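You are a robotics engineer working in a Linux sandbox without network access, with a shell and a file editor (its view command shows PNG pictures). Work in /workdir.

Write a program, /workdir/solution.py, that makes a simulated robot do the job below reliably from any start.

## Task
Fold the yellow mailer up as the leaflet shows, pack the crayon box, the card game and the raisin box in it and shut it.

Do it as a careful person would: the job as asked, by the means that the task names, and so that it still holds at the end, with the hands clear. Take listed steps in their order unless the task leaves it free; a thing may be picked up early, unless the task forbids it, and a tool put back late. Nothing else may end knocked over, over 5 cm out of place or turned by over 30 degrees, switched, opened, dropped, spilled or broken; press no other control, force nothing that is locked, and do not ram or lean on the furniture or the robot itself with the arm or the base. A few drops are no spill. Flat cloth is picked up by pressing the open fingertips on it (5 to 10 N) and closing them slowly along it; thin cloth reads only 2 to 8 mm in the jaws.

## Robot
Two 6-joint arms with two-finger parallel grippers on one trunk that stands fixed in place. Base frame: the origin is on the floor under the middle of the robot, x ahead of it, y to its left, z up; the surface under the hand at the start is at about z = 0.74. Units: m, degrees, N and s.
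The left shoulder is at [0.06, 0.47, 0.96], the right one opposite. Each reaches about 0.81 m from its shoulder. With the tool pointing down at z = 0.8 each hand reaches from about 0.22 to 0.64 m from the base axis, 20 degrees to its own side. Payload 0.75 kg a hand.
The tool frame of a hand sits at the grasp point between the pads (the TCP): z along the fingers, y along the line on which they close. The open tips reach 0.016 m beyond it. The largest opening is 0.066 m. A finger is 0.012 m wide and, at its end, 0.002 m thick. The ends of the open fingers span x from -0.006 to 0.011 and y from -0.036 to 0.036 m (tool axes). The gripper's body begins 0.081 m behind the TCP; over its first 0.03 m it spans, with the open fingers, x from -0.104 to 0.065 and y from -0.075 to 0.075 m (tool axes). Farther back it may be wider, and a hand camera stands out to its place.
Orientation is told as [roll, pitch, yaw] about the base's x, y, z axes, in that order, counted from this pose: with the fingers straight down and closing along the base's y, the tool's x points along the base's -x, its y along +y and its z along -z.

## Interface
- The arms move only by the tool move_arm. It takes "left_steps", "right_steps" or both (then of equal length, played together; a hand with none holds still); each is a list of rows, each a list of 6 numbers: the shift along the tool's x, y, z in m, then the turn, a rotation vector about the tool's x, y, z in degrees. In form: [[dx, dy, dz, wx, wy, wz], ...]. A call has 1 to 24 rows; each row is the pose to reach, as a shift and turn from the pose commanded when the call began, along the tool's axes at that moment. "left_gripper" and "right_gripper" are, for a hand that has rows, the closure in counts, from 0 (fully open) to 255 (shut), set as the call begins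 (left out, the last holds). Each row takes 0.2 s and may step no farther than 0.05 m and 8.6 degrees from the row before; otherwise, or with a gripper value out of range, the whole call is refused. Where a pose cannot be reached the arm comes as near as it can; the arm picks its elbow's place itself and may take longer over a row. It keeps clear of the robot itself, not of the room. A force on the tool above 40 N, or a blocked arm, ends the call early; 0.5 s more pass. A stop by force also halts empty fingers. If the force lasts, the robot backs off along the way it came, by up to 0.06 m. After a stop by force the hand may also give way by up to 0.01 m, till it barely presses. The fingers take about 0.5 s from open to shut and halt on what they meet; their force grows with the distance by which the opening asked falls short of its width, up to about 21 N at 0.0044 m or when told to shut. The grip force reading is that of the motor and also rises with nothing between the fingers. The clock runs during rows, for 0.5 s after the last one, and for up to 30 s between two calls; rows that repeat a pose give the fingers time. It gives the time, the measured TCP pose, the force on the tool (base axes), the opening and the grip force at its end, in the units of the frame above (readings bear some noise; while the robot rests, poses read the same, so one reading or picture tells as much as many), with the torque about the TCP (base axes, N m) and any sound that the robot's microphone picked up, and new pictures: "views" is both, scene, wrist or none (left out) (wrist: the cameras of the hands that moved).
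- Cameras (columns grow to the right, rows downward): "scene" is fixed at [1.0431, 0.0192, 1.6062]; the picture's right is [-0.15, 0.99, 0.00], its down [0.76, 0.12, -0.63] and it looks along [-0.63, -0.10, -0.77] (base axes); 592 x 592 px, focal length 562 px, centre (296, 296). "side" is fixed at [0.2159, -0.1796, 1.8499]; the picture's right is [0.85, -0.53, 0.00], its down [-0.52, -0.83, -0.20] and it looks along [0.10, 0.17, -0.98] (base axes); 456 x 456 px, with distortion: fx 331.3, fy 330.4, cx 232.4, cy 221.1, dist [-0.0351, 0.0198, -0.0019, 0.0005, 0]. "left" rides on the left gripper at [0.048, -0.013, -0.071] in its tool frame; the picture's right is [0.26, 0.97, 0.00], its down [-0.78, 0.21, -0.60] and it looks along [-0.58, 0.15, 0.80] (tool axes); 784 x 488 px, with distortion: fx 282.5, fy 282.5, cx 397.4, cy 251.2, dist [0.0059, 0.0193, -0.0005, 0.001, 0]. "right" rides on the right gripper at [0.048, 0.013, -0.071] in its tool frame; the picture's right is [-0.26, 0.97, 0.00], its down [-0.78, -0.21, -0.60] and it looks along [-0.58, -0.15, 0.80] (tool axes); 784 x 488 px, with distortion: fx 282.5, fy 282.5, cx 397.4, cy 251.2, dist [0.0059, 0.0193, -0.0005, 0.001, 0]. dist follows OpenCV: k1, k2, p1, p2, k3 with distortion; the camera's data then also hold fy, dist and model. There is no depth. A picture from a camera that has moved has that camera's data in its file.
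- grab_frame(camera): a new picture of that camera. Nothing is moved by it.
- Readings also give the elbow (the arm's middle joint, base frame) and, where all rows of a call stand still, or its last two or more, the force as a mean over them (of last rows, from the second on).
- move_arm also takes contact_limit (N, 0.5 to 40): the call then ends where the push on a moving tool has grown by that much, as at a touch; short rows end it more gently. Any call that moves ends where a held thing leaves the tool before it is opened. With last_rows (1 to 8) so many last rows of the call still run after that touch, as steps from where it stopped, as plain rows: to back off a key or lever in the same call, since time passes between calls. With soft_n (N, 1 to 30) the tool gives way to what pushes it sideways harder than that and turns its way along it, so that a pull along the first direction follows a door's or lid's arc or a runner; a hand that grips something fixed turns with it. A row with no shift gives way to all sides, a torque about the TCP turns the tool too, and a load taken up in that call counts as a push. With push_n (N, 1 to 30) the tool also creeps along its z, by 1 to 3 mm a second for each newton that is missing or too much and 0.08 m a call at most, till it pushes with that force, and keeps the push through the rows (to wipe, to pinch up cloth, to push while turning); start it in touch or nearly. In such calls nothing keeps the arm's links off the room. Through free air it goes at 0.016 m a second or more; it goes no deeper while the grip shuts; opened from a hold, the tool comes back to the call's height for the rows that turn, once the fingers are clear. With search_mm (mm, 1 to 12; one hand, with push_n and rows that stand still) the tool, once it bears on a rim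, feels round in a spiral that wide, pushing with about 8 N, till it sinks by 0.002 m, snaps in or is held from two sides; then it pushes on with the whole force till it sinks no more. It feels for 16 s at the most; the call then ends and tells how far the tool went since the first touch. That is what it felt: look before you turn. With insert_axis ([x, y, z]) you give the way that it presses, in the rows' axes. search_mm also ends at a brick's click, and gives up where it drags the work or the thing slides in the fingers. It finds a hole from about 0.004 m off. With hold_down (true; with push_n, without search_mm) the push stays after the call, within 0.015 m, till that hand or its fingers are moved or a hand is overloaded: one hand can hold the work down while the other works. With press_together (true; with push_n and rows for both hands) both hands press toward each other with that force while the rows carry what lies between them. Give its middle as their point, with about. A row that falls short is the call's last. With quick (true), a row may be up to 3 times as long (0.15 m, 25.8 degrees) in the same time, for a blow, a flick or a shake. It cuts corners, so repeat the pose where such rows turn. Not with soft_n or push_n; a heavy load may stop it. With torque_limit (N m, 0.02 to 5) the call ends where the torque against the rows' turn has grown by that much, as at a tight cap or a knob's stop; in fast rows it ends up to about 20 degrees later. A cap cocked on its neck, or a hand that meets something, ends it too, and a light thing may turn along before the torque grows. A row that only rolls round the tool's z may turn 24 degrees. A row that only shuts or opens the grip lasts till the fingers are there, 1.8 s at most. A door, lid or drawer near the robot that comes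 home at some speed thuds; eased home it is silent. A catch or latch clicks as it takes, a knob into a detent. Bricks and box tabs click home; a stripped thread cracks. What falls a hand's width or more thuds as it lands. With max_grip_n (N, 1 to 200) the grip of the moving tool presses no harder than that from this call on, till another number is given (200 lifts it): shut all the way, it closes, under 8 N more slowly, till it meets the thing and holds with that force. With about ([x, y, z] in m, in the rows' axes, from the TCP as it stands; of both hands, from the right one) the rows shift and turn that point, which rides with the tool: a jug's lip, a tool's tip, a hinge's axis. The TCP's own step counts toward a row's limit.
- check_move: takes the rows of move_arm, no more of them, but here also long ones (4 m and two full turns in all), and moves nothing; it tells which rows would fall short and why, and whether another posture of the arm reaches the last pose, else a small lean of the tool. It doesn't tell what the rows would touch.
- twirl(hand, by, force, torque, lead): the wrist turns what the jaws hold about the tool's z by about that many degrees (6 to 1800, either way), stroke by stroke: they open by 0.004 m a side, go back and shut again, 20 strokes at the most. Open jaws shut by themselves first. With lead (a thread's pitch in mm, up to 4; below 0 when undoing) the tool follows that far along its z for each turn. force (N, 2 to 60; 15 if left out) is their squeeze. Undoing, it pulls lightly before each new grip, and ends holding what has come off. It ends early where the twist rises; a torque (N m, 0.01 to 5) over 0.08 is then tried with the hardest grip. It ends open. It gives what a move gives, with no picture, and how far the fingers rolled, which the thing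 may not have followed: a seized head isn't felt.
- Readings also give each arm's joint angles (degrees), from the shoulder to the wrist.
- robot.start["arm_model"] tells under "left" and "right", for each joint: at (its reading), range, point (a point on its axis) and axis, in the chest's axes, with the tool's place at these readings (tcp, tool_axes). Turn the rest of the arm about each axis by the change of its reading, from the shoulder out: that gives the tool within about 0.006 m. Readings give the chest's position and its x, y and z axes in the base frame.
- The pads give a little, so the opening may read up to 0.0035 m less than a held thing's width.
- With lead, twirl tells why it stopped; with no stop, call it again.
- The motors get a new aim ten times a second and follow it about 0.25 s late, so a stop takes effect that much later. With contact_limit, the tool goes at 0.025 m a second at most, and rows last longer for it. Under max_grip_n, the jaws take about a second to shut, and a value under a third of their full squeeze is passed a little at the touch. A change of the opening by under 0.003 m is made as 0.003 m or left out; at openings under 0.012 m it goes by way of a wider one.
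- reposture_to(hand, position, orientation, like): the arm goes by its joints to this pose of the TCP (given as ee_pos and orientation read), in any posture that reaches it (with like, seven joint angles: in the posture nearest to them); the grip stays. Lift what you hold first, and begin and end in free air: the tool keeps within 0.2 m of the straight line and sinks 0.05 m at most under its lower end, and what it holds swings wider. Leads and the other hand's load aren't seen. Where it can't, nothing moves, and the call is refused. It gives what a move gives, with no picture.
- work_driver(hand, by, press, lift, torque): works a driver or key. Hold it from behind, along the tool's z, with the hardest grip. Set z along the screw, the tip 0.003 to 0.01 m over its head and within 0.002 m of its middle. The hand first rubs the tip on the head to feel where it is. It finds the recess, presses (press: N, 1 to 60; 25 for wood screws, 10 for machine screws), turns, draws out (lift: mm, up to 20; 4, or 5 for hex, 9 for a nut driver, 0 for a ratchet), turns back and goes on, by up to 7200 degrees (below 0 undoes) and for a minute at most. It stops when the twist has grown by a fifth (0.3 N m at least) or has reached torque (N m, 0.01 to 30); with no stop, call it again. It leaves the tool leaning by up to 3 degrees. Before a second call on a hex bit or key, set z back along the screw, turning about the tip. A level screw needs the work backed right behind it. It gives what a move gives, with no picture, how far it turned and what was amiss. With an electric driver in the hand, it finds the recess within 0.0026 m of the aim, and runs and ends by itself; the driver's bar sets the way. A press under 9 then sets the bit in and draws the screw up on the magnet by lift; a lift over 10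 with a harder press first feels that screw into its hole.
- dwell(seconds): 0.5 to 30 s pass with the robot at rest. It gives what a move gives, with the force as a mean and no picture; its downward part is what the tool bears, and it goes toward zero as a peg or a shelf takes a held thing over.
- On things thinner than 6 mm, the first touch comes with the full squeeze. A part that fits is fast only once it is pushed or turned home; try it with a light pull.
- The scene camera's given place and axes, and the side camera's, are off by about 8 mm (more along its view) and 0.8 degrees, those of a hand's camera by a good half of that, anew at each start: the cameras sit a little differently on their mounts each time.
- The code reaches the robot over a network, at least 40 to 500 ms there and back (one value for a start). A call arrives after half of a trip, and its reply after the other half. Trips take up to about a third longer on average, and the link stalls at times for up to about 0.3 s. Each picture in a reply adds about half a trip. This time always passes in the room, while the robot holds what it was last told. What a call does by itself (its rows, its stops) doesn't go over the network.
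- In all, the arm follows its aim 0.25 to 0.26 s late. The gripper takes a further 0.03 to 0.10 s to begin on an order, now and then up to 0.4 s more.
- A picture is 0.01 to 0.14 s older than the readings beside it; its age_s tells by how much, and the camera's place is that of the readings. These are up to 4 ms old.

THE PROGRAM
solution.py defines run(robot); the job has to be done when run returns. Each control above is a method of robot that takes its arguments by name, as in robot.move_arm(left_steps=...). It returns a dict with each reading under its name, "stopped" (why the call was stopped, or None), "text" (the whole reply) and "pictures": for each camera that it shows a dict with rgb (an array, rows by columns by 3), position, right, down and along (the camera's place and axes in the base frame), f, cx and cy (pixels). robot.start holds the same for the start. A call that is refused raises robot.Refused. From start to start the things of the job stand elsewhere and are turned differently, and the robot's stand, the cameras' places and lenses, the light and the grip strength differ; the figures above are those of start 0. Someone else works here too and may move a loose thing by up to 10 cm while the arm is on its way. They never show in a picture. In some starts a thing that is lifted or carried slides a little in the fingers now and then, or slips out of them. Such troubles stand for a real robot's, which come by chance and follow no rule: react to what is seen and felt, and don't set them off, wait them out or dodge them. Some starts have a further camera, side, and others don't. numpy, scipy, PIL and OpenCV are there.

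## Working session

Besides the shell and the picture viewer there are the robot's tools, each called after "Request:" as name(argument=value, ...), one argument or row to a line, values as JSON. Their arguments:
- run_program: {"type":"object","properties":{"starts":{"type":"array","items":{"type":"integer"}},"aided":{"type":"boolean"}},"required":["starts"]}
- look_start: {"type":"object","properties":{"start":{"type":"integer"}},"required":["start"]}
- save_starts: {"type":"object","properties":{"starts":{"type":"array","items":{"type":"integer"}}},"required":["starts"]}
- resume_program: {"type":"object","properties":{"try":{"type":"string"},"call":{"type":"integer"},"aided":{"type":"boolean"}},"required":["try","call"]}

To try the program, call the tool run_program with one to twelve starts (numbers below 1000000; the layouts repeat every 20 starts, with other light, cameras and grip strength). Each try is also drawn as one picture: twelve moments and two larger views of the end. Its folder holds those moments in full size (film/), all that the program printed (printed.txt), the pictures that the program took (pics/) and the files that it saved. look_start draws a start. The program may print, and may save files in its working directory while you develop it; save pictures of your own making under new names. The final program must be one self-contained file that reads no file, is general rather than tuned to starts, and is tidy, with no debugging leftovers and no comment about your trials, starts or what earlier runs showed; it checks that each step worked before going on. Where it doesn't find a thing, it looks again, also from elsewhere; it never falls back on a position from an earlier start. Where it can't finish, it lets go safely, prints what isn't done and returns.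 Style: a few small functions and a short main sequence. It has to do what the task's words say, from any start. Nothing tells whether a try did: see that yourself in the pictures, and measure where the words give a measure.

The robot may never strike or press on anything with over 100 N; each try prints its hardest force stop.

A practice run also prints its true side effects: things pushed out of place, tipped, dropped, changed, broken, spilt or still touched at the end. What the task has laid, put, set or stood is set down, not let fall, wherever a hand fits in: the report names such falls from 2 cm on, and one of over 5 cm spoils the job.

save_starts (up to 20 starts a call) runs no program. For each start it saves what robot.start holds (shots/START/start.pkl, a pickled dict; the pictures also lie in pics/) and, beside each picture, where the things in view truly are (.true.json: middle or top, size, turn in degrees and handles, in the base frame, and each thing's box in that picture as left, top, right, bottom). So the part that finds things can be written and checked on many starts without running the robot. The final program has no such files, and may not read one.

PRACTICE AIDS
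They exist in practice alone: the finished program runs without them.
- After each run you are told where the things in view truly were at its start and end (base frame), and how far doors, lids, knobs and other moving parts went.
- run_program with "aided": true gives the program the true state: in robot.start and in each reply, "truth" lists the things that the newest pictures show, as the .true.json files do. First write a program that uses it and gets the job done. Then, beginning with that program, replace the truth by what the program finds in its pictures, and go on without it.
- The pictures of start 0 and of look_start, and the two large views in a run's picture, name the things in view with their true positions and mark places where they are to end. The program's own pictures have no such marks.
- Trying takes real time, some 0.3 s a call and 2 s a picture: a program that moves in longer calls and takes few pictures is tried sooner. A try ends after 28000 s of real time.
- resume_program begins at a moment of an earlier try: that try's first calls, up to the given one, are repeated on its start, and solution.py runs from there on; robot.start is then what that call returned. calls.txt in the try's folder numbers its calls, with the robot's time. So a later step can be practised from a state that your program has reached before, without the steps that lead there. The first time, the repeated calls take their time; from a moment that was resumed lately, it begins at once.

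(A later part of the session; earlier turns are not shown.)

```bash
cd /workdir/src; cat p3_vision.py
```

```text
# ---------------------------------------------------------------- seeing the mailer

CELL = 0.005
CELLS = np.moveaxis(np.mgrid[-20:180, -140:140, :1][..., 0], 0, -1) * CELL + [0, 0, TABLE + 0.003]
NEARBY = np.moveaxis(np.mgrid[-62:63, -62:63, :1][..., 0], 0, -1) * CELL
# Likely errors of a camera's mount (mm, degrees) and, for a hand's camera, of the arm's joints.
HAND_CAMERA_ERROR = np.array([4, 4, 4, 0.5, 0.5, 0.5, 0.5, 0.3, 0.3, 1.5, 1.5, 1.5])
FIXED_CAMERA_ERROR = np.array([8, 8, 12, 0.8, 0.8, 0.8])


def cell_of(points):
    index = np.round((np.asarray(points)[..., :2] - CELLS[0, 0, :2]) / CELL).astype(int)
    return tuple(np.moveaxis(np.clip(index, 0, np.array(CELLS.shape[:2]) - 1), -1, 0))


def grown(cells, margin):
    size = 2 * round(margin / CELL) + 1
    return cv2.dilate(cells.astype('f4'), cv2.getStructuringElement(cv2.MORPH_ELLIPSE, (size, size)))


def axes_of(cells, x, y, yaw):
    """How far cells lie along the two axes of a frame at this place."""
    return np.moveaxis((cells - [x, y, 0]) @ rot('z', yaw), -1, 0)[:2]


def blank_cells(x, y, yaw):
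    return panel_at((CELLS - [x, y, 0]) @ rot('z', yaw)) >= 0


def sample(image, pixels):
    return map_coordinates(image, [pixels[..., 1], pixels[..., 0]], order=1)


def is_card(yellow, light, limit=0.17):
    """Card is yellow in step with its brightness, until it pales from overexposure."""
    return yellow > limit * np.interp(light, (0, 490, 765), (30, 520, 200))


class View:
    """An undistorted picture with its camera."""

    def __init__(self, name, picture, joints, errors):
        self.name, self.joints = name, joints
        self.lens = np.array([[picture['f'], 0, picture['cx'] - 0.5],
                              [0, picture.get('fy', picture['f']), picture['cy'] - 0.5], [0, 0, 1]])
        rgb = cv2.undistort(np.ascontiguousarray(picture['rgb']), self.lens,
                            np.array(picture.get('dist', [0] * 5), float))
        self.rgb = cv2.GaussianBlur(rgb.astype('f4'), (0, 0), 0.7)
        self.yellow, self.light = self.rgb[..., :2].min(-1) - self.rgb[..., 2], self.rgb.sum(-1)
        U, _, V = np.linalg.svd(np.array([picture['right'], picture['down'], picture['along']]).T)
        self.told = pose(picture['position'], U @ V)
        self.correct(errors)

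    def correct(self, errors):
        error = errors[self.name]
        self.camera = self.told @ pose(error[:3] / 1e3, from_rotvec(error[3:6]))
        if self.joints is not None:
            read, true = fk(self.name, self.joints), fk(self.name, self.joints + error[6:])
            self.camera = true @ inv(read) @ self.camera
        self.eye, self.axes = self.camera[:3, 3], self.camera[:3, :3]

    def project(self, points):
        seen = (points - self.eye) @ self.axes @ self.lens.T
        return seen[..., :2] / np.maximum(seen[..., 2:], 1e-3)

    def rays(self, pixels):
        return np.c_[pixels, np.ones(len(pixels))] @ np.linalg.inv(self.lens).T @ self.axes.T

    def shows(self, points):
        pixels, corner = self.project(points), np.array(self.light.shape[::-1]) - 5
        ahead = (points - self.eye) @ self.axes[:, 2] > 0.03
        return ahead & (pixels > 5).all(-1) & (pixels < corner).all(-1)

    def evidence(self):
        """1 where the picture shows card, -1 where it plainly does not, 0 where it is too dark."""
        card = is_card(self.yellow, self.light)
        bare = ~card & (self.light > (0.75 * np.median(self.light[card]) if card.any() else 200))
        return card.astype('f4') - bare


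def meets_card(view, frames, pixels):
    rays, met = view.rays(pixels), np.zeros(len(pixels), bool)
    for i, T in enumerate(frames.values()):
        eye, ray = apply(inv(T), view.eye), rays @ T[:3, :3]
        far = -eye[2] / (ray[:, 2] + 1e-12)
        met |= (far > 0) & (panel_at(eye + far[:, None] * ray) == i)
    return met


def yellow_end(view, pixels, normals, reach):
    """How many pixels along these normals the yellow ends, and where such an end is found."""
    half = np.ceil(1.5 * reach.max(initial=0)) + 6
    along = np.arange(-half, half + 0.1, 0.5)
    lines = pixels[:, None] + along[None, :, None] * normals[:, None]
    yellow, light = sample(view.yellow, lines), sample(view.light, lines)
    along, fall, reach = along[7:-7], yellow[:, 5:-9] - yellow[:, 9:-5], reach[:, None]
    ends = (is_card(yellow, light)[:, :-14] & ~is_card(yellow, light, 0.12)[:, 14:]
            & (light[:, 14:] > 0.55 * light[:, :-14]) & (fall > 8) & (np.abs(along) < 1.5 * reach))
    best = along[np.argmax(fall * ends * np.exp(-0.5 * (along / reach)**2), 1)]
    weight = np.maximum(fall, 0)**2 * (np.abs(along - best[:, None]) < 1.6)
    return (weight * along).sum(1) / (weight.sum(1) + 1e-9), ends.any(1)


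def outline_misses(view, frames, reach):
    """Points of the model's silhouette, their normals, misses (mm), pixels per mm and panels."""
    T = np.array(list(frames.values()))[EDGE_PANEL]
    points = np.einsum('nij,nj->ni', T[:, :3, :3], EDGE_POINT) + T[:, :3, 3]
    outward, up = np.einsum('nij,nj->ni', T[:, :3, :3], EDGE_OUTWARD), T[:, :3, 2]
    normals = np.cross(np.cross(up, outward), points - view.eye)
    normals *= (np.sign((normals * outward).sum(1)) / np.linalg.norm(normals, axis=1))[:, None]
    points = points + up * HALF_CARD * np.sign((normals * up).sum(1))[:, None]
    pixels, across = view.project(points), normals @ view.axes[:, :2]
    across /= np.linalg.norm(across, axis=1)[:, None] + 1e-12
    scale = ((view.project(points + normals / 1e3) - pixels) * across).sum(1)
    i = np.flatnonzero(view.shows(points))
    for beyond in (0, reach / 2):
        i = i[~meets_card(view, frames, pixels[i] + (3 + beyond * scale[i, None]) * across[i])]
    miss, found = yellow_end(view, pixels[i], across[i], np.clip(reach * scale[i], 2.5, 28))
    i = i[found]
    return points[i], normals[i], miss[found] / scale[i], scale[i], EDGE_PANEL[i]


def fit_outline(views, box, spread, errors, tune=(), reaches=(12, 8, 5, 3, 3)):
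    """Fits the entries of box named in spread, and the errors of the cameras named in tune."""
    box, keys = dict(box), list(spread)
    start, units = np.array([box[k] for k in keys]), [1e-3 if len(k) == 1 else 1 for k in keys]
    ends = np.cumsum([len(keys)] + [len(errors[camera]) for camera in tune])
    slots = {camera: slice(*ends[i:i + 2]) for i, camera in enumerate(tune)}
    prior = np.concatenate([list(spread.values())] + [
        HAND_CAMERA_ERROR if camera in HANDS else FIXED_CAMERA_ERROR for camera in tune])**-2.0
    change = np.concatenate([np.zeros(len(keys))] + [errors[camera] for camera in tune])
    for reach in reaches:
        frames, hinges = panel_frames(box)
        normal, pull = np.diag(prior), -prior * change
        for view in views:
            view.correct(errors)
            points, normals, miss, scale, panel = outline_misses(view, frames, reach)
            of_box, of_camera = outline_slopes(view, frames, hinges, points, normals, panel)
            slopes = np.zeros((len(points), len(change)))
            slopes[:, :len(keys)] = np.transpose([of_box[k] for k in keys])
            if view.name in tune:
                slopes[:, slots[view.name]] = of_camera
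            noise = (0.6 / scale)**2 + 0.36 + (reach / 6)**2
            weight = 0.2 / (noise + miss**2 / 2.25)
            shake = of_camera[:, :6]  # each picture has a small error of its own
            own = shake.T * weight @ shake + np.diag(np.repeat([0.4, 0.08], 3)**-2)
            weighted = slopes.T * weight
            weighted -= weighted @ shake @ np.linalg.solve(own, shake.T * weight)
            normal, pull = normal + weighted @ slopes, pull + weighted @ miss
        change = change + np.linalg.solve(normal, pull)
        box.update(zip(keys, start + change[:len(keys)] * units))
        errors.update({camera: change[slot] for camera, slot in slots.items()})
    return box


def outline_slopes(view, frames, hinges, points, normals, panel):
    """How far silhouette points move (mm) per mm or degree of the mailer and of the camera."""
    def turned(axis, point):
        return (np.cross(axis, points - point) * normals).sum(1) * np.radians(1e3)

    of_box = {crease: turned(*hinges[crease]) * CARRIES[crease][panel] for crease in CREASES}
    of_box.update(zip('xyz', normals.T), yaw=turned([0, 0, 1], frames['base'][:3, 3]))
    pivots = [(axis, view.eye) for axis in view.axes.T]
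    if view.joints is not None:
        _, joint_points, joint_axes = chain(view.name, view.joints)
        pivots += zip(joint_axes, joint_points)
    return of_box, -np.column_stack([normals @ view.axes] + [turned(*pivot) for pivot in pivots])


def match_silhouette(views, box, expected):
    """Roughly, the place and the expected creases' angles at which the model covers the yellow."""
    maps, shifts = [view.evidence()[::2, ::2] for view in views], np.arange(-20, 21)
    total = sum((evidence > 0).sum() for evidence in maps) + 1
    choices = {'x': box['x'] + 0.005 * shifts, 'y': box['y'] + 0.005 * shifts,
               'yaw': box['yaw'] + 2 * shifts, **dict.fromkeys(expected, 50 + 4 * shifts)}

    def score(guess):
        corners = [apply(T, CORNERS[name]) for name, T in panel_frames(guess)[0].items()]
        covered = 0
        for view, evidence in zip(views, maps):
            shape = np.zeros(evidence.shape, 'u1')
            for outline in corners:
                pixels = np.clip(view.project(outline) * 4, -2e4, 2e4).astype('i4')
                cv2.fillPoly(shape, [pixels], 1, shift=3)
            covered += evidence[shape > 0].sum()
        surprise = sum(abs(guess[key] - expected.get(key, box[key])) / np.ptp(values)
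                       for key, values in choices.items())
        return covered / total - 0.008 * surprise

    def improved(guess, keys):
        for key in keys * 2:
            guess = max([guess] + [{**guess, key: value} for value in choices[key]], key=score)
        return guess

    return max((improved(guess, list(choices)[::order]) for guess in ({**box, **expected}, box)
                for order in (1, -1)), key=score)


def best_match(cells, pattern):
    """How well a pattern matches a map of the table at best, and at which x and y."""
    score = cv2.filter2D(cells.astype('f4'), -1, pattern / pattern.clip(0).sum(),
                         borderType=cv2.BORDER_CONSTANT)
    return score.max(), *CELLS.reshape(-1, 3)[score.argmax(), :2]


def find_blank(views):
    """Where the flat blank lies, or None."""
    votes = np.array([sample(view.evidence(), view.project(CELLS)) * view.shows(CELLS)
                      for view in views])
    votes, matches = votes.sum(0) / np.maximum(np.abs(votes).sum(0), 1), []
    for yaw in range(-270, 90, 4):
        shape = panel_at(NEARBY @ rot('z', yaw)) >= 0
        matches.append((*best_match(votes, 2 * shape - grown(shape, 0.02)), yaw))
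    score, *place = max(matches)
    return flat_blank(*place) if score > 0.3 else None


def find_leaflet(views):
    """The cells that the leaflet stands over, told by the white edge of its foot."""
    rises, counts = np.zeros((2, *CELLS.shape[:2]), 'f4')
    for view in views:
        pixels = view.project(CELLS)
        pale = np.log(sample(view.rgb.min(-1), pixels) + 10)
        plain = view.shows(CELLS) & ~is_card(sample(view.yellow, pixels), sample(view.light, pixels))
        counts[1:-1] += plain[2:] & plain[:-2]
        rises[1:-1] += (plain[2:] & plain[:-2]) * np.clip((pale[2:] - pale[:-2]) / 0.3, -1, 1)
    best = 0.2, np.zeros(rises.shape, bool)
    for yaw in range(-40, 41):
        depth, along = np.abs(axes_of(NEARBY, 0, 0, yaw))
        pattern = np.clip(1 - depth / CELL, 0, 1) * (2 * (along < 0.21) - (along < 0.26))
        score, x, y = best_match(rises / (counts + 2) * (CELLS[..., 0] > 0.45), pattern)
        if score > best[0]:
            depth, along = axes_of(CELLS, x, y, yaw)
            best = score, (depth > 0) & (np.abs(along) < 0.215)
    return best[1]


# ---------------------------------------------------------------- seeing the cartons

Carton = namedtuple('Carton', 'size hue channels')
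CARTONS = {'crayon box': Carton((0.092, 0.050, 0.017), 122, (1, 0)),
           'card game': Carton((0.085, 0.054, 0.018), 218, (2, 0)),
           'raisin box': Carton((0.062, 0.044, 0.018), 357, (0, 1))}
LABEL = (0.92, 0.84)  # the part of a top that its label covers


def carton_cells(name, place):
    half = np.array(CARTONS[name].size[:2]) / 2
    return (np.abs(apply(inv(place), CELLS)[..., :2]) < half).all(-1)


def coloured_spots(view, hue, height):
    """The points at this height where the picture shows a small patch of this hue."""
    hsv = cv2.cvtColor(view.rgb, cv2.COLOR_RGB2HSV)
    tinted = ((np.abs(wrap(hsv[..., 0] - hue)) < 22) & (hsv[..., 1] > 0.33)
              & (hsv[..., 1] * hsv[..., 2] > 13)).astype('u1')
    tinted, spots = cv2.morphologyEx(tinted, cv2.MORPH_CLOSE, np.ones((5, 5))), []
    outlines = cv2.findContours(tinted, cv2.RETR_EXTERNAL, cv2.CHAIN_APPROX_NONE)[0]
    for outline in sorted(outlines, key=len, reverse=True)[:12]:
        rays = view.rays(outline[:, 0])
        points = view.eye + rays * (height - view.eye[2]) / np.minimum(rays[:, 2:], -1e-3)
        spot = (points.min(0) + points.max(0)) / 2
        if (0.15 < spot[0] < 0.75 and abs(spot[1]) < 0.65 and 0.02 < np.ptp(points, 0).max() < 0.16
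                and all(np.linalg.norm(spot - other) > 0.03 for other in spots)):
            spots.append(spot)
    return spots


def fit_label(view, name, spot):
    """How well the edge of a carton's label shows near a point of its top, and its place."""
    size, _, channels = CARTONS[name]
    pixels = view.project(spot + np.moveaxis(np.mgrid[-190:191, -190:191, :1], 0, -1)[:, :, 0] / 2e3)
    strong, weak = (np.log(sample(view.rgb[..., channel], pixels) + 10) for channel in channels)
    slope = np.stack(np.gradient(cv2.GaussianBlur(strong - 1.3 * weak, (0, 0), 1.5)), -1) @ [1, 1j]
    slope /= np.abs(slope) + 0.005
    a, b = np.multiply(size[:2], LABEL) * 1e3
    along = np.linspace(-0.85, 0.85, 10)
    edge = np.outer([1, -1], np.r_[a + 1j * b * along, a * along + 1j * b]).ravel()
    normals, best = np.repeat([1, 1j, -1, -1j], 10), (0, 0j, 0)
    for reach, step, turns in ((72, 4, range(0, 180, 3)), (5, 1, np.arange(-3, 3.1, 0.5))):
        middles = best[1] + np.mgrid[-reach:reach + 1:step, -reach:reach + 1:step].T.reshape(-1, 2) @ [1, 1j]
        for yaw in best[2] + np.array(turns):
            turn = complex(*unit(yaw))
            at = middles[:, None] + edge * turn + 190.5 * (1 + 1j)
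            scores = (slope[at.real.astype(int), at.imag.astype(int)] / (normals * turn)).real.mean(1)
            best = max(best, (scores.max(), middles[scores.argmax()], yaw), key=lambda fit: fit[0])
    score, middle, yaw = best
    return score, pose(spot + [middle.real / 2e3, middle.imag / 2e3, -size[2]], rot('z', yaw))


def find_carton(views, name, floor):
    """The place of a carton (the middle of its underside, x along its length), or None."""
    size, hue, _ = CARTONS[name]
    spots = [(view, spot) for view in views for spot in coloured_spots(view, hue, floor + size[2])]
    best = 0.6, None
    for view, spot in sorted(spots, key=lambda pair: np.linalg.norm(pair[0].eye - pair[1])):
        if best[0] < 0.75:
            best = max(best, fit_label(view, name, spot), key=lambda fit: fit[0])
    return best[1]
```

```bash
cd /workdir/src; cat p5_move.py; cat shim.py e.py mk lg tr q.py ed.py mock.py lib.py clear.py
```

```text
# ---------------------------------------------------------------- moving cartons

HAND_CORNERS = np.array([(x, s * y, z) for xs, y, z in (
    ((-6, 11), 36, 16), ((-18, 18), 45, -14), ((-27, 27), 57, -55), ((-35, 35), 75, -81),
    ((-35, 35), 75, -111), ((-104, -70), 23, -81), ((-104,), 23, -125), ((65,), 25, -64),
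    ((-35, 35), 35, -235)) for x in xs for s in (-1, 0, 1)]) / 1e3
PACKING_GRIPS = [(0, 17, 0), (180, 17, 0)]
OTHER_GRIPS = [(flip, tilt, lean) for lean in (0, 12, -12) for tilt in (5, 17, 30, 42)
               for flip in (0, 180)]


def gripping(place, grip):
    """The hand's pose round a carton, its jaws on the long sides."""
    flip, tilt, lean = grip
    R = rot('z', flip - 90) @ rot('y', lean) @ rot('x', tilt) @ ACROSS
    return place @ pose([0, 0, 0.007 + 0.0004 * abs(lean)], R) @ pose([-0.0025, 0, -0.016])


def heights_around(job, name):
    """How high all but this carton stands over each cell of the table."""
    heights = np.cumsum(job.leaflet, 0) * CELL * 1.2
    heights[CELLS[..., 0] < 0.175] = 0.095
    for panel, T in panel_frames(job.box)[0].items():
        corners = apply(T, CORNERS[panel])
        outline = np.column_stack(cell_of(corners)[::-1])
        heights = np.maximum(heights, cv2.fillPoly(0 * heights, [outline], corners[:, 2].max() - TABLE))
    for other, place in job.cartons.items():
        heights = np.maximum(heights, 0.018 * carton_cells(other, place) * (other != name))
    return job.floor + grown(heights, 0.01)


def usable_grips(hand, place, grips, heights):
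    """Those of the grips for which the arm has reach and the hand has room at this place."""
    def usable(T):
        corners = apply(T, HAND_CORNERS)
        postures = [ik(hand.name, raised(T, dz)) for dz in (-0.015, 0.08)]
        return ((corners[:, 2] > heights[cell_of(corners)]).all()
                and all(within_limits(q, 8) and q[4] > 18 for q in postures))

    return [grip for grip in grips if usable(gripping(place, grip))]


def locate(job, name):
    """Finds a carton on the table, looking from further posts if need be."""
    place = find_carton(job.views, name, job.floor)
    for post in SEARCH:
        if place is None:
            place = find_carton(job.views_from(post) + job.fixed_views(), name, job.floor)
    if place is None:
        raise Failure(f'the {name} is nowhere to be seen')
    job.cartons[name] = place
    return job.hands['left' if place[1, 3] > 0 else 'right']


def check_hold(hand, name):
    if abs(hand.opening() + 1 - CARTONS[name].size[1] * 1e3) > 3.5:
        raise Slip(f'the {name} is not in the fingers')


def pick_up(hand, name, grips):
    """Closes in on a carton by sight and lifts it; gives the grip that was used."""
    job = hand.job
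    for height in (0.08, 0.03, 0):
        place = job.cartons[name]
        grips = usable_grips(hand, place, grips, heights_around(job, name))[:1]
        if not grips:
            raise Mishap(f'there is no room to grip the {name}')
        T = gripping(place, grips[0])
        if height:
            reply = hand.fly(raised(T, height), 66, views='wrist')
            seen = find_carton(job.views_in(reply), name, job.floor)
            if seen is None or np.linalg.norm((seen - place)[:3, 3]) > height / 2:
                raise Mishap(f'the {name} is not where it was')
            job.cartons[name] = seen @ pose([0, 0, 0], rot('z', 180 * (seen[:, 0] @ place[:, 0] < 0)))
    hand.move([raised(T, 0.02), T], step=12)
    hand.jaws(0, rest=5, max_grip_n=8)
    hand.move(raised(T, 0.04), step=20)
    check_hold(hand, name)
    return grips[0]


def set_down(hand, name, T):
    check_hold(hand, name)
    hand.move([raised(T, 0.012), raised(T, -0.002)], step=12)
    hand.jaws(CARTONS[name].size[1] * 1e3 + 7, rest=3)
    hand.move(raised(T, 0.035), step=20)


def carry(hand, name, grips, deliver):
    """Picks a carton up and delivers it; if that is cut short, the carton is laid back."""
    grip = pick_up(hand, name, grips)
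    try:
        deliver(grip)
    except Mishap:
        check_hold(hand, name)
        T = gripping(hand.job.cartons[name], grip)
        hand.withdraw()
        hand.fly(raised(T, 0.04))
        set_down(hand, name, T)
        raise


def park(hand, name, keep_off):
    """Lays a carton down at the side, off these cells."""
    job = hand.job
    heights = heights_around(job, name)
    taken = grown((heights > job.floor + 0.001) | keep_off | work_cells(job), 0.02) > 0
    places = [pose([x, SIDE[hand.name] * y, job.floor], rot('z', yaw))
              for x in np.arange(0.27, 0.53, 0.025) for y in np.arange(0.28, 0.44, 0.025)
              for yaw in range(0, 360, 45)]
    places.sort(key=lambda place: np.abs((place - job.cartons[name]) * [0.03, 0, 0, 1]).sum())

    def deliver(grip):
        for place in places:
            if (not taken[carton_cells(name, place)].any() and usable_grips(hand, place, [grip], heights)
                    and usable_grips(hand, place, PACKING_GRIPS, grown(heights, 0.015))):
                hand.fly(raised(gripping(place, grip), 0.04))
                set_down(hand, name, gripping(place, grip))
                job.cartons[name] = place
                return
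        raise Mishap(f'there is no free place for the {name}')

    carry(hand, name, PACKING_GRIPS + OTHER_GRIPS, deliver)


def clear_away(job, cells):
    """Parks the cartons that lie on these cells."""
    for name in CARTONS:
        def is_clear():
            seen = find_carton(job.views, name, job.floor)
            if seen is not None:
                job.cartons[name] = seen
            return not cells[carton_cells(name, job.cartons[name])].any()

        job.attempt(f'clearing the {name} away', lambda: park(locate(job, name), name, cells), is_clear, tries=5)


def is_packed(job, name):
    base = panel_frames(job.box)[0]['base']
    for level in (0.003, 0.021, 0.039)[:len(job.packed) + 1]:
        place = find_carton(job.views, name, job.floor + level)
        if place is not None and (np.abs(apply(inv(base), place[:3, 3])[:2]) < (0.07, 0.04)).all():
            job.packed[name] = place
            job.cartons.pop(name, None)
            return True
    return False


def pack(job, name):
    """Lays a carton into the tray, on the side where the pile is lower."""
    hand = locate(job, name)
    if not usable_grips(hand, job.cartons[name], PACKING_GRIPS, heights_around(job, name)):
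        park(hand, name, work_cells(job))

    def seat(u, v, z):
        return hand.panel() @ pose(hand.mirror * (u, v, z) / 1e3, rot('z', 90))

    def pile(u):
        cells = carton_cells(name, seat(u, 4, 0))
        return 3 + 18 * sum(cells[carton_cells(*packed)].any() for packed in job.packed.items())

    def way(*points):
        return [gripping(seat(*point), PACKING_GRIPS[0]) for point in points]

    def deliver(_):
        u = min((33, -33), key=pile)
        hand.fly(way((215, -20, 45)))
        hand.move(way((170, -20, 85), (u, -15, 85), (u, 2, 75)), free=True)
        set_down(hand, name, *way((u, 4, pile(u))))
        hand.move(way((u, -5, 85), (190, -20, 110)))

    carry(hand, name, PACKING_GRIPS, deliver)


# ---------------------------------------------------------------- laying the blank out

TRAY_SITE = np.array([0.40, 0, -90])


def places_between(start, end, part=1.0, count=5):
    change = np.r_[end[:2] - start[:2], wrap(end[2] - start[2])]
    return start + np.linspace(0, part, count)[:, None] * change


def swept_cells(start, end):
    return grown(np.any([blank_cells(*place) for place in places_between(start, end, 1, 15)], 0), 0.015) > 0


def work_cells(job):
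    """The cells that the mailer and the hands need during the folding."""
    u, v = axes_of(CELLS, *job.site)
    return (np.abs(u) < 0.265) & (v < 0.32)


def choose_site(job):
    """The place nearest to the middle at which the blank can be turned clear of the leaflet."""
    leaflet = CELLS[grown(job.leaflet, 0.005) > 0]

    def cost(site):
        turning = places_between(np.r_[site[:2], job.box['yaw']], site)[4 - 4 * must_swivel(job, site):]
        overlap = max((panel_at((leaflet - [x, y, 0]) @ rot('z', yaw)) >= 0).sum() for x, y, yaw in turning)
        return overlap + (((site - job.site) / [0.015, 0.04, 6])**2).sum()

    sites = job.site - np.outer(range(6), [0.005, 0, 0])
    return min(sites, key=cost)


def must_swivel(job, goal):
    return abs(wrap(goal[2] - job.box['yaw'])) > 30


def drag_tracks(job, goal):
    """For each hand, the track of the spot of the blank by which it is best dragged toward goal."""
    inside = cv2.erode((COVER.T >= 0).astype('u1'), np.ones((35, 35)))[::15, ::15]
    spots = np.array([(u * 15 - 300, v * 15 - 300, 3) for u, v in np.argwhere(inside)]) / 1e3
    turn = abs(wrap(goal[2] - job.box['yaw']))
    for part in np.array([1, 0.75, 0.5, 0.3]) * min(1, 55 / max(turn, 1)):
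        way = places_between(job.place, goal, part)
        tracks = np.array([apply(pose([x, y, job.floor], rot('z', yaw)), spots) for x, y, yaw in way])
        x, y, cost = tracks[..., 0], tracks[..., 1], {}
        for hand in HANDS:
            far = np.linalg.norm((tracks - shoulder(hand))[..., :2], axis=-1)
            cost[hand] = ((x - 0.33)**2 + (y - 0.15 * SIDE[hand])**2
                          + ((far > 0.58) | (x < 0.255) | (x > 0.48))).max(0)
        total = cost['left'][:, None] + cost['right'] + ((y[:, :, None] - y[:, None]).min(0) < 0.17)
        if total.min() < 1:
            return way[-1], dict(zip(HANDS, tracks.swapaxes(0, 1)[list(np.unravel_index(total.argmin(), total.shape))]))
    raise Mishap('the blank is out of reach')


def drag(job, goal):
    """Drags the blank toward goal with a fingertip of each hand."""
    def pressing(hand, point):
        x, y, _ = point - shoulder(hand)
        return pose(point, aim(np.degrees(np.arctan2(y, x)), 15, -90 * SIDE[hand])) @ pose(-FINGERTIP)

    end, tracks = drag_tracks(job, goal)
    ways = {hand: [pressing(hand, point) for point in track] for hand, track in tracks.items()}
    pulls = {hand: track[-1] - track[0] for hand, track in tracks.items()}
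    job.arms.fly({hand: raised(way[0], 0.025) for hand, way in ways.items()},
                 grip=dict.fromkeys(HANDS, 0), max_grip_n=200)
    job.arms.move({hand: raised(way[0], -0.006) for hand, way in ways.items()}, step=12)
    felt = {hand: (job.arms.at(hand) - way[0])[2, 3] for hand, way in ways.items()}
    job.arms.move({hand: [raised(T, felt[hand]) for T in way] for hand, way in ways.items()}, step=5,
                  push={hand: 2 * pull / (np.linalg.norm(pull) + 0.005) + [0, 0, -8]
                        for hand, pull in pulls.items()})
    job.arms.move({hand: [job.arms.at(hand), raised(job.arms.at(hand), 0.03)] for hand in HANDS}, step=15)
    job.place = end


def is_at(job, goal, tolerance):
    return (np.linalg.norm((job.place - goal)[:2]) < tolerance[0]
            and abs(wrap(job.box['yaw'] - goal[2])) < tolerance[1])


def slide(job, goal, tolerance=(0.01, 3)):
    job.attempt('sliding the blank', lambda: drag(job, goal), lambda: is_at(job, goal, tolerance),
                tries=20)


def lay_out(job):
    """Brings the blank to lie square in front of the robot, with the cartons out of the way."""
    job.survey()
    for name in CARTONS:
        locate(job, name)
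    job.site = choose_site(job)
    if must_swivel(job, job.site):
        middle = np.r_[job.site[:2], job.box['yaw']]
        clear_away(job, swept_cells(job.place, middle))
        slide(job, middle, (0.04, 20))
    clear_away(job, swept_cells(job.place, job.site))
    slide(job, job.site)
    job.survey()
    clear_away(job, work_cells(job))



# ---- debugging shim
import pickle,sys,copy,time,traceback
class D: n=0; truth={}; job=None; states={}; looks=[]; pend=[]; part=0; size=0; log=None; trace=None
NAMES={'front':'front wall','back':'back wall','lid':'lid','tuck':'tuck flap'}
for _h in HANDS: NAMES.update({_h+' '+a:_h+' '+b for a,b in (('front_ear','front ear'),('back_ear','back ear'),('wing','lid wing'),('outer','outer wall'),('top','wall top'),('inner','inner wall'))})
def tbox(T):
    out={n:T[k]['now'] for n,k in NAMES.items() if k in T}
    if 'yellow mailer' in T: m=T['yellow mailer']; out.update(x=m['centre'][0],y=m['centre'][1],yaw=m['yaw'],tilt=m['tilt'])
    return out
def who():
    f=sys._getframe(2); n=[]
    while f: n.append((f.f_code.co_name,f.f_lineno-f.f_code.co_firstlineno)); f=f.f_back
    return '<'.join(['%s:%d'%x for x in n if x[0][0] not in '_<' and x[0] not in('move','fly','play','jaws','attempt','crease','wait','views_from','fixed_views')][:2])
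def say(*a):
    for f in (D.log,D.trace): print(D.n,*a,file=f,flush=True)
def _call(s,name,_f=Arms.call,**k):
    try: r=_f(s,name,**k)
    except Mishap as m: say('REFUSED',m); raise
    D.n+=1; old=tbox(D.truth); oi={n:D.truth.get(n) for n in CARTONS}
    D.truth.update({x['name'].replace('yellow mailer ',''):x for x in r.get('truth') or []}); t=tbox(D.truth)
    for c,p in (r.get('pictures') or {}).items():
        jpg=cv2.imencode('.jpg',p['rgb'],[cv2.IMWRITE_JPEG_QUALITY,93,cv2.IMWRITE_JPEG_SAMPLING_FACTOR,cv2.IMWRITE_JPEG_SAMPLING_FACTOR_444])[1]; D.size+=len(jpg)
        with open('pictures%d.pkl'%(D.size//3e7),'ab') as f: pickle.dump(dict(n=D.n,cam=c,pic=dict(p,rgb=jpg),q=s.joints(c) if c in HANDS else None,truth=t,items={n:D.truth.get(n) for n in CARTONS}),f)
    ch=' '.join('%s=%.0f'%(abbr(n),t[n]) for n in CREASES if n in t and round(t[n])!=round(old.get(n,0)))
    if any(t.get(n)!=old.get(n) for n in('x','y','yaw','tilt')): ch+=' @%.0f,%.0f,%.0f,t%s'%(t['x']*1e3,t['y']*1e3,t['yaw'],t['tilt'])
    for n,o in oi.items():
        i=D.truth.get(n)
        if i and (not o or (i['centre'],i['yaw'])!=(o['centre'],o['yaw'])): ch+=' %s%s,%s,t%s'%(n[:4],[round(x*1e3) for x in i['centre']],i['yaw'],i['tilt'])
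    if name!='grab_frame' or ch:
        lag=''
        for h in HANDS:
            if D.job and D.job.box and (h+'_steps' in k or k.get('hand')==h):
                H=D.job.hands[h]; lag+=' %s%s'%(h[0],(H.local(H.at()[:3,3])-H.local(H.goal()[:3,3])).round().astype(int).tolist())+('w%.1f'%H.opening() if h+'_gripper' in k else '')
        print(D.n,who(),lag.replace(', ',','),'|',ch,r.get('heard') or '',file=D.trace,flush=True)
    if r.get('stopped') or 'short' in r['text']: say('STOP',who(),r.get('stopped'),[l[:200] for l in r['text'].split('\n') if 'short' in l])
    return r
Arms.call=_call
def keep(j,**extra):
    D.states[D.n]=copy.deepcopy(dict(job={k:v for k,v in vars(j).items() if k not in('arms','hands','views')},arm={h:vars(a) for h,a in j.arms.arm.items()},
        arms=dict(clicks=j.arms.clicks,unsure=j.arms.unsure),bearing={h:x.bearing for h,x in j.hands.items()},truth=D.truth,
        reading={k:v for k,v in j.arms.reading.items() if k not in('pictures','text','arm_model','truth')},**extra))
    D.states[D.n]['job']['leaflet']=np.packbits(j.leaflet)
def compare(j,keys):
    t=tbox(D.truth); b=j.box
    return ' '.join('%s=%.0f(%.0f)'%(abbr(n),b[n],t.get(n,np.nan)) for n in CREASES if n in keys or abs(b[n]-t.get(n,b[n]))>8 or n in('front','back') and b[n]>5)+' @%.0f,%.0f,%.1f (%.0f,%.0f,%.0f)'%(b['x']*1e3,b['y']*1e3,b['yaw'],t.get('x',0)*1e3,t.get('y',0)*1e3,t.get('yaw',0))
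def _look(j,expected=None,_f=Job.look,**k):
    before=dict(j.box); _f(j,expected,**k); say('  look',compare(j,expected or {})); keep(j,before=before,expected=expected)
Job.look=_look
def _survey(j,_f=Job.survey):
    _f(j); say('survey',compare(j,()),'z%.1f'%(j.floor*1e3),{h[0]:j.errors[h][6:].round(1).tolist() for h in HANDS}); keep(j)
    print('bias',{h:a.bias.round(2) for h,a in j.arms.arm.items()},file=D.trace)
Job.survey=_survey
def _attempt(j,what,action,done,*a,_f=Job.attempt,**k):
    def _act():
        say(what,'t=%.0f'%j.arms.reading['time_s'])
        try: action()
        except Mishap as m: say('  MISHAP',m,[x.name for x in traceback.extract_tb(sys.exc_info()[2])][2:6]); raise
    try: return _f(j,what,_act,done,*a,**k)
    except (Failure,Mishap) as e: say('FAILURE',e); raise
Job.attempt=_attempt
def _hmove(h,*a,_f=Hand.move,**k):
    r=_f(h,*a,**k); keep(h.job); return r
Hand.move=_hmove
def restore(j,s):
    vars(j).update(s['job']); j.leaflet=np.unpackbits(j.leaflet)[:CELLS[...,0].size].reshape(CELLS.shape[:2])>0; vars(j.arms).update(s['arms']); D.truth=s['truth']
    for h in HANDS: vars(j.arms.arm[h]).update(s['arm'][h]); j.hands[h].bearing=s['bearing'][h]
def _init(j,robot,_f=Job.__init__):
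    S=[(pickle.load(open('/workdir/runs/%s/states.pkl'%r.replace('_','_start'),'rb'))[n],n) for r,n in RESUME]
    s,n=min(S,key=lambda s:abs(s[0]['reading']['time_s']-robot.start['time_s']),default=(None,0))
    if s: robot.start={**s['reading'],'pictures':{},**robot.start}
    _f(j,robot); D.job=j
    if s: restore(j,s); D.n=n
Job.__init__=_init
RESUME=[]; steps=None
def run(robot,_f=run):
    D.log,D.trace=open('log.txt','w'),open('trace.txt','w'); t0=time.time()
    try: steps(Job(robot)) if steps else _f(robot)
    except (Failure,Mishap) as e: say('FAILURE',e); print('FAILURE',e)
    finally:
        say('end t=%.0f real=%.0f cpu=%.0f'%(D.job.arms.reading['time_s'],time.time()-t0,time.process_time())); pickle.dump(D.states,open('states.pkl','wb'))
RESUME=[('076_0',392),('076_12',475),('076_13',462),('076_5',405)]
def steps(job):
    left,right=job.hands.values()
    for hand in (right, left):
        square_up(job)
        job.attempt(f'creasing the {hand.name} wall', lambda: crease_top(hand),
                    lambda: hand.angle('top') + hand.angle('inner') >= 50,
                    hand.folds(outer=35, top=62, inner=10),tries=1)
        job.attempt(f'locking the {hand.name} wall', lambda: roll_side(hand), lambda: hand.name in job.locked,
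                    hand.folds(back=90, outer=90, top=85, inner=95),tries=1)
#!/bin/bash
# mk            -> final program;  mk dbg [exp.py] -> with debugging shim
cd /workdir/src; if [ -z "$1" ]; then cat p?_*.py; else cat p?_*.py clear.py shim.py $2; fi > ../solution.py; python -m py_compile ../solution.py; rm -rf ../__pycache__
#!/bin/bash
for r in "$@"; do echo "== $r"; awk -v a=${FROM:-0} '$1>=a' /workdir/runs/${r/_/_start}/log.txt | sed -E 's/ \{.*//; s/ t=[0-9]+$//; s/^[0-9]+ +look/ ->/; s/(folding|the) //g; s/@[^ ]+ //' | tr '\n' '~' | sed 's/~ ->/ ->/g' | tr '~' '\n' | cut -c1-200; done
#!/bin/bash
# tr run a b : compact trace
awk -v a=$2 -v b=$3 '$1>=a && $1<=b' /workdir/runs/${1/_/_start}/trace.txt | grep -v -E '^[0-9]+ (approach|withdraw|look):.*\| *$' | sed -E 's/<[a-z_]*:[0-9]*//; s/  +/ /g; s/,t0//; s/ \| *$//' | cut -c1-${4:-170}
# q.py run a b hand : joint lags and forces, plus clearances to the true card
from lib import *; from lib import _GL
exec(open('shim.py').read().split('def who')[0])
S=states(sys.argv[1].replace('_','_start'))
for n in sorted(S):
    if int(sys.argv[2])<=n<=int(sys.argv[3]):
        s=S[n]; r=s['reading']; t=tbox(s['truth']); b={**s['job']['box'],**{k:t[k] for k in t if k!='tilt'}}
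        Q={h:np.delete(r[h+'_joint angles'],2)*[-SIDE[h],1,1,-SIDE[h],1,-SIDE[h]] for h in HANDS}
        for h in HANDS:
            if h[0] not in sys.argv[4]: continue
            a=s['arm'][h]; q=Q[h]; T=fk(h,q+a['offset']); p,names=hand_parts(h,round(r[h+'_width']*1e3)); d,i=card_tree(tuple(b.items())).query(apply(T,p),distance_upper_bound=.008); near={}
            for k in np.argsort(-d):
                if d[k]<1: near[names[k]+'~'+abbr(list(PANELS)[_GL[i[k]]])]=round(d[k]*1e3)
            print(n,h[0],'q',q.round(),'q-cmd',q-ik(h,a['command'],q),'F',r[h+'_contact_force'],near)
import re
def sub(f,a,b,n=1):
    f='/workdir/src/'+f; s=open(f).read(); assert s.count(a)>=1,('missing',a); assert n!=1 or s.count(a)==1,('many',a); open(f,'w').write(s.replace(a,b))
def fn(f,name,new):
    """replace a top-level function or a method"""
    f='/workdir/src/'+f; s=open(f).read(); m=re.search(r'^( *)def %s\(.*\n(?:(?:\1 .*)?\n)*'%name,s,re.M); assert m,name
    tail=m.group(0)[len(m.group(0).rstrip('\n')):]
    open(f,'w').write(s[:m.start()]+(new.strip('\n')+tail if new else '')+s[m.end():])
# offline run with an ideal robot: checks reach and the clearance of free moves
import sys,pickle,glob
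for f in sorted(glob.glob('/workdir/src/p?_*.py')): exec(compile(open(f).read(),f,'exec'))
exec(open('/workdir/src/clear.py').read())
TR=pickle.load(open('/workdir/dev/truth.pkl','rb'))
class Fake:
    class Refused(Exception): pass
    def __init__(s,n): s.start=pickle.load(open('/workdir/shots/%d/start.pkl'%n,'rb'))
Arms.joints=lambda s,h,_j=Arms.joints:_j(s,h) if s.arm[h].target is None else s.arm[h].target
N=[0,0]; W=dict(left=66,right=66); SEEN={}
def _call(s,name,**k):
    N[0]+=1; N[1]+=k.get('seconds',0); return dict(stopped=None,text='',pictures={})
Arms.call=_call
Arms.opening=lambda s,h:W[h]
def _jaws(s,h,o,**k):
    W[h]=o if k.get('max_grip_n')!=8 else 50
    if k.get('max_grip_n')==4: s.clicks+=2
Arms.jaws=_jaws
def _pinch(s,what): W[s.name]=2
Hand.pinch=_pinch
check_hold=lambda *a:None
def who():
    f=sys._getframe(2); n=[]
    while f: n.append(f.f_code.co_name); f=f.f_back
    return '<'.join([x for x in n if x not in('move','fly','<lambda>','attempt','<listcomp>','crease')][:3])
def _move(s,ways,grip=None,push=None,step=30,turn=5.5,rest=1,by_joints=False,free=False,views=None,**o):
    paths=s.plan(ways,step/1e3,turn,by_joints); W.update(grip or {}); w=who(); N[0]+=1; N[1]+=.2*len(list(paths.values())[0])+.8
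    for h,p in paths.items():
        m=np.minimum(np.array(p)-LIMITS[0],LIMITS[1]-np.array(p)).min(0)
        if m.min()<8: note(w,'%s.j%d'%(h[0],m.argmin()),m.min())
        if not by_joints and np.abs(np.diff(p,axis=0)).max()>25: note(w,h[0]+'.jump',-np.abs(np.diff(p,axis=0)).max())
        if not by_joints and min(q[4] for q in p)<0: note(w,h[0]+'.neg',min(q[4] for q in p))
    for i in range(1,len(list(paths.values())[0])):
        P={h:fk(h,paths[h][i] if h in paths else s.arm[h].target) for h in HANDS}
        for k,d in gaps(P,W,JOB.box,[h for h in paths if not JOB.hands[h].bearing] if free or w.startswith('withdraw') else []).items():
            if d<(20 if k=='hands' else 8) and not(i<3 and w.startswith('withdraw')): note(w,k,d)
    for h,p in paths.items(): s.arm[h].target=p[-1]
    return dict(pictures={})
def note(w,k,d): SEEN.setdefault(w,{}); SEEN[w][k]=min(SEEN[w].get(k,1e9),d)
Arms.move=_move; Arms.renew_command=lambda s,h:None
def _attempt(s,what,action,done,expected=None,tries=3):
    try: action()
    except Mishap as m: print('!!',what,m,sys.exc_info()[2].tb_next.tb_next and __import__('traceback').extract_tb(sys.exc_info()[2])[2:4])
    s.box.update(expected or {})
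    for h in sorted(s.hands.values(),key=lambda h:h.bearing):
        try: h.withdraw()
        except Mishap as m: print('!! withdraw',what,m)
    s.look(expected)
    if SEEN: print(what,'|',' | '.join(w.split('<fold_tray')[0]+': '+' '.join('%s=%.0f'%kv for kv in v.items()) for w,v in SEEN.items()))
    SEEN.clear()
Job.attempt=_attempt
def _look(s,e=None): s.box.update(e or {}); s.views_from(LOOKOUT)
Job.look=_look
find_carton=lambda v,n,f:JOB.cartons.get(n)
def new(n=0,site=(.3,0,-90)):
    global JOB
    JOB=Job(Fake(n)); JOB.site=np.array(site,float); JOB.box=flat_blank(*site); JOB.leaflet=CELLS[...,0]>.65
    JOB.cartons={k:pose([x,y,TABLE],rot('z',20)) for k,(x,y) in zip(CARTONS,((.35,.38),(.3,-.38),(.45,-.38)))}; JOB.look(); SEEN.clear(); return JOB
if __name__=='__main__':
    j=new(0,eval(sys.argv[1]) if len(sys.argv)>1 else (.3,0,-90)); fold_tray(j); j.box['x']-=.02
    for n in CARTONS: j.attempt(n,lambda:pack(j,n),None); j.packed[n]=pose([j.box['x'],j.box['y']+(.033 if n[1]=='r' else -.033),TABLE]); j.cartons.pop(n)
    close_up(j); print(N)
import sys,pickle,glob,time
for f in sorted(glob.glob('/workdir/src/p?_*.py')): exec(compile(open(f).read(),f,'exec'))
exec(open('/workdir/src/clear.py').read()); np.set_printoptions(suppress=True,precision=1,linewidth=170)
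def states(run): return pickle.load(open('/workdir/runs/%s/states.pkl'%run,'rb'))
def pictures(run):
    out=[]
    for name in sorted(glob.glob('/workdir/runs/%s/pictures*.pkl'%run)):
        with open(name,'rb') as f:
            while f.peek(1): out.append(pickle.load(f))
    return out
def view(p,errors): return View(p['cam'],dict(p['pic'],rgb=cv2.imdecode(p['pic']['rgb'],1)),p['q'],errors)
def draw(v,box=None,text=''):
    im=v.rgb.astype('u1').copy()
    for n,T in (panel_frames(box)[0].items() if box else ()): cv2.polylines(im,[np.clip(v.project(apply(T,CORNERS[n]))*8,-3e4,3e4).astype('i4')],True,(255,0,255),1,cv2.LINE_AA,3)
    cv2.putText(im,text,(4,24),0,.8,(0,255,255),2); return im
def mont(ims,cols,k=1.):
    ims=[cv2.resize(i,None,fx=k,fy=k,interpolation=cv2.INTER_AREA) for i in ims]; h=max(i.shape[0] for i in ims); rows=[]
    for r in range(0,len(ims),cols): rows.append(np.hstack([np.pad(i,((0,h-i.shape[0]),(0,0),(0,0))) for i in ims[r:r+cols]]))
    w=max(r.shape[1] for r in rows); cv2.imwrite('/workdir/v/a.png',np.vstack([np.pad(r,((0,0),(0,w-r.shape[1]),(0,0))) for r in rows])[...,::-1])
from scipy.spatial import cKDTree
def _box(x,y,z,d=10):
    g=np.stack(np.meshgrid(*[np.linspace(a,b,max(2,int((b-a)/d)+1)) for a,b in (x,y,z)]),-1).reshape(-1,3)
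    return g[(np.isclose(g,[x[0],y[0],z[0]])|np.isclose(g,[x[1],y[1],z[1]])).any(1)]
import functools
@functools.lru_cache(None)
def hand_parts(h,w):
    w=w/2; f=[]
    for z in np.arange(16,-81,-6):
        a=min(6+.38*(16-z),27); t=min(2+.31*(16-z),24)
        f+=[(x+3*(z>0),s*(w+y),z) for x in np.linspace(-a,a,5) for y in (0,t) for s in (1,-1)]
    f=np.array(f)
    P={'tip':f[f[:,2]>-14],'fing':f[f[:,2]<=-14],'rail':_box((-35,35),(-75,75),(-111,-81)),'d405':_box((-104,-35),(-23,23),(-125,-81)),
       'cam':_box((32,65),(-13*SIDE[h]-15,-13*SIDE[h]+15),(-95,-64)),'wrist':_box((-35,35),(-35,35),(-235,-111),14)}
    return np.vstack(list(P.values()))/1e3,np.concatenate([[k]*len(v) for k,v in P.items()])
_G=np.argwhere(COVER[::4,::4]>=0)[:,::-1]*4; _GL=COVER[_G[:,1],_G[:,0]]
def abbr(n): return ''.join(w[0] for w in n.replace('_',' ').split()).upper() if ' ' in n else n
@functools.lru_cache(4)
def card_tree(items):
    C=np.zeros((len(_G),3))
    for i,T in enumerate(panel_frames(dict(items))[0].values()): C[_GL==i]=apply(T,np.c_[(_G[_GL==i]-300)/1e3,np.zeros((_GL==i).sum())])
    return cKDTree(C)
def gaps(poses,W,box,free=HANDS,skip=()):
    out={}; P={}
    for h,T in poses.items():
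        p,names=hand_parts(h,round(W[h])); P[h]=p=apply(T,p)
        out[h[0]+'~plate']=np.hypot(np.maximum(p[:,0]-.175,0),np.maximum(p[:,2]-.833,0)).min()*1e3
        if h in free:
            d,i=card_tree(tuple(box.items())).query(p,distance_upper_bound=.015); d[np.isin(names,skip)]=np.inf; j=d.argmin()
            if d[j]<1: out['%s.%s~%s'%(h[0],names[j],abbr(list(PANELS)[_GL[i[j]]]))]=d[j]*1e3
    if len(P)==2: out['hands']=cKDTree(P['left']).query(P['right'],distance_upper_bound=.03)[0].min()*1e3
    return out
```

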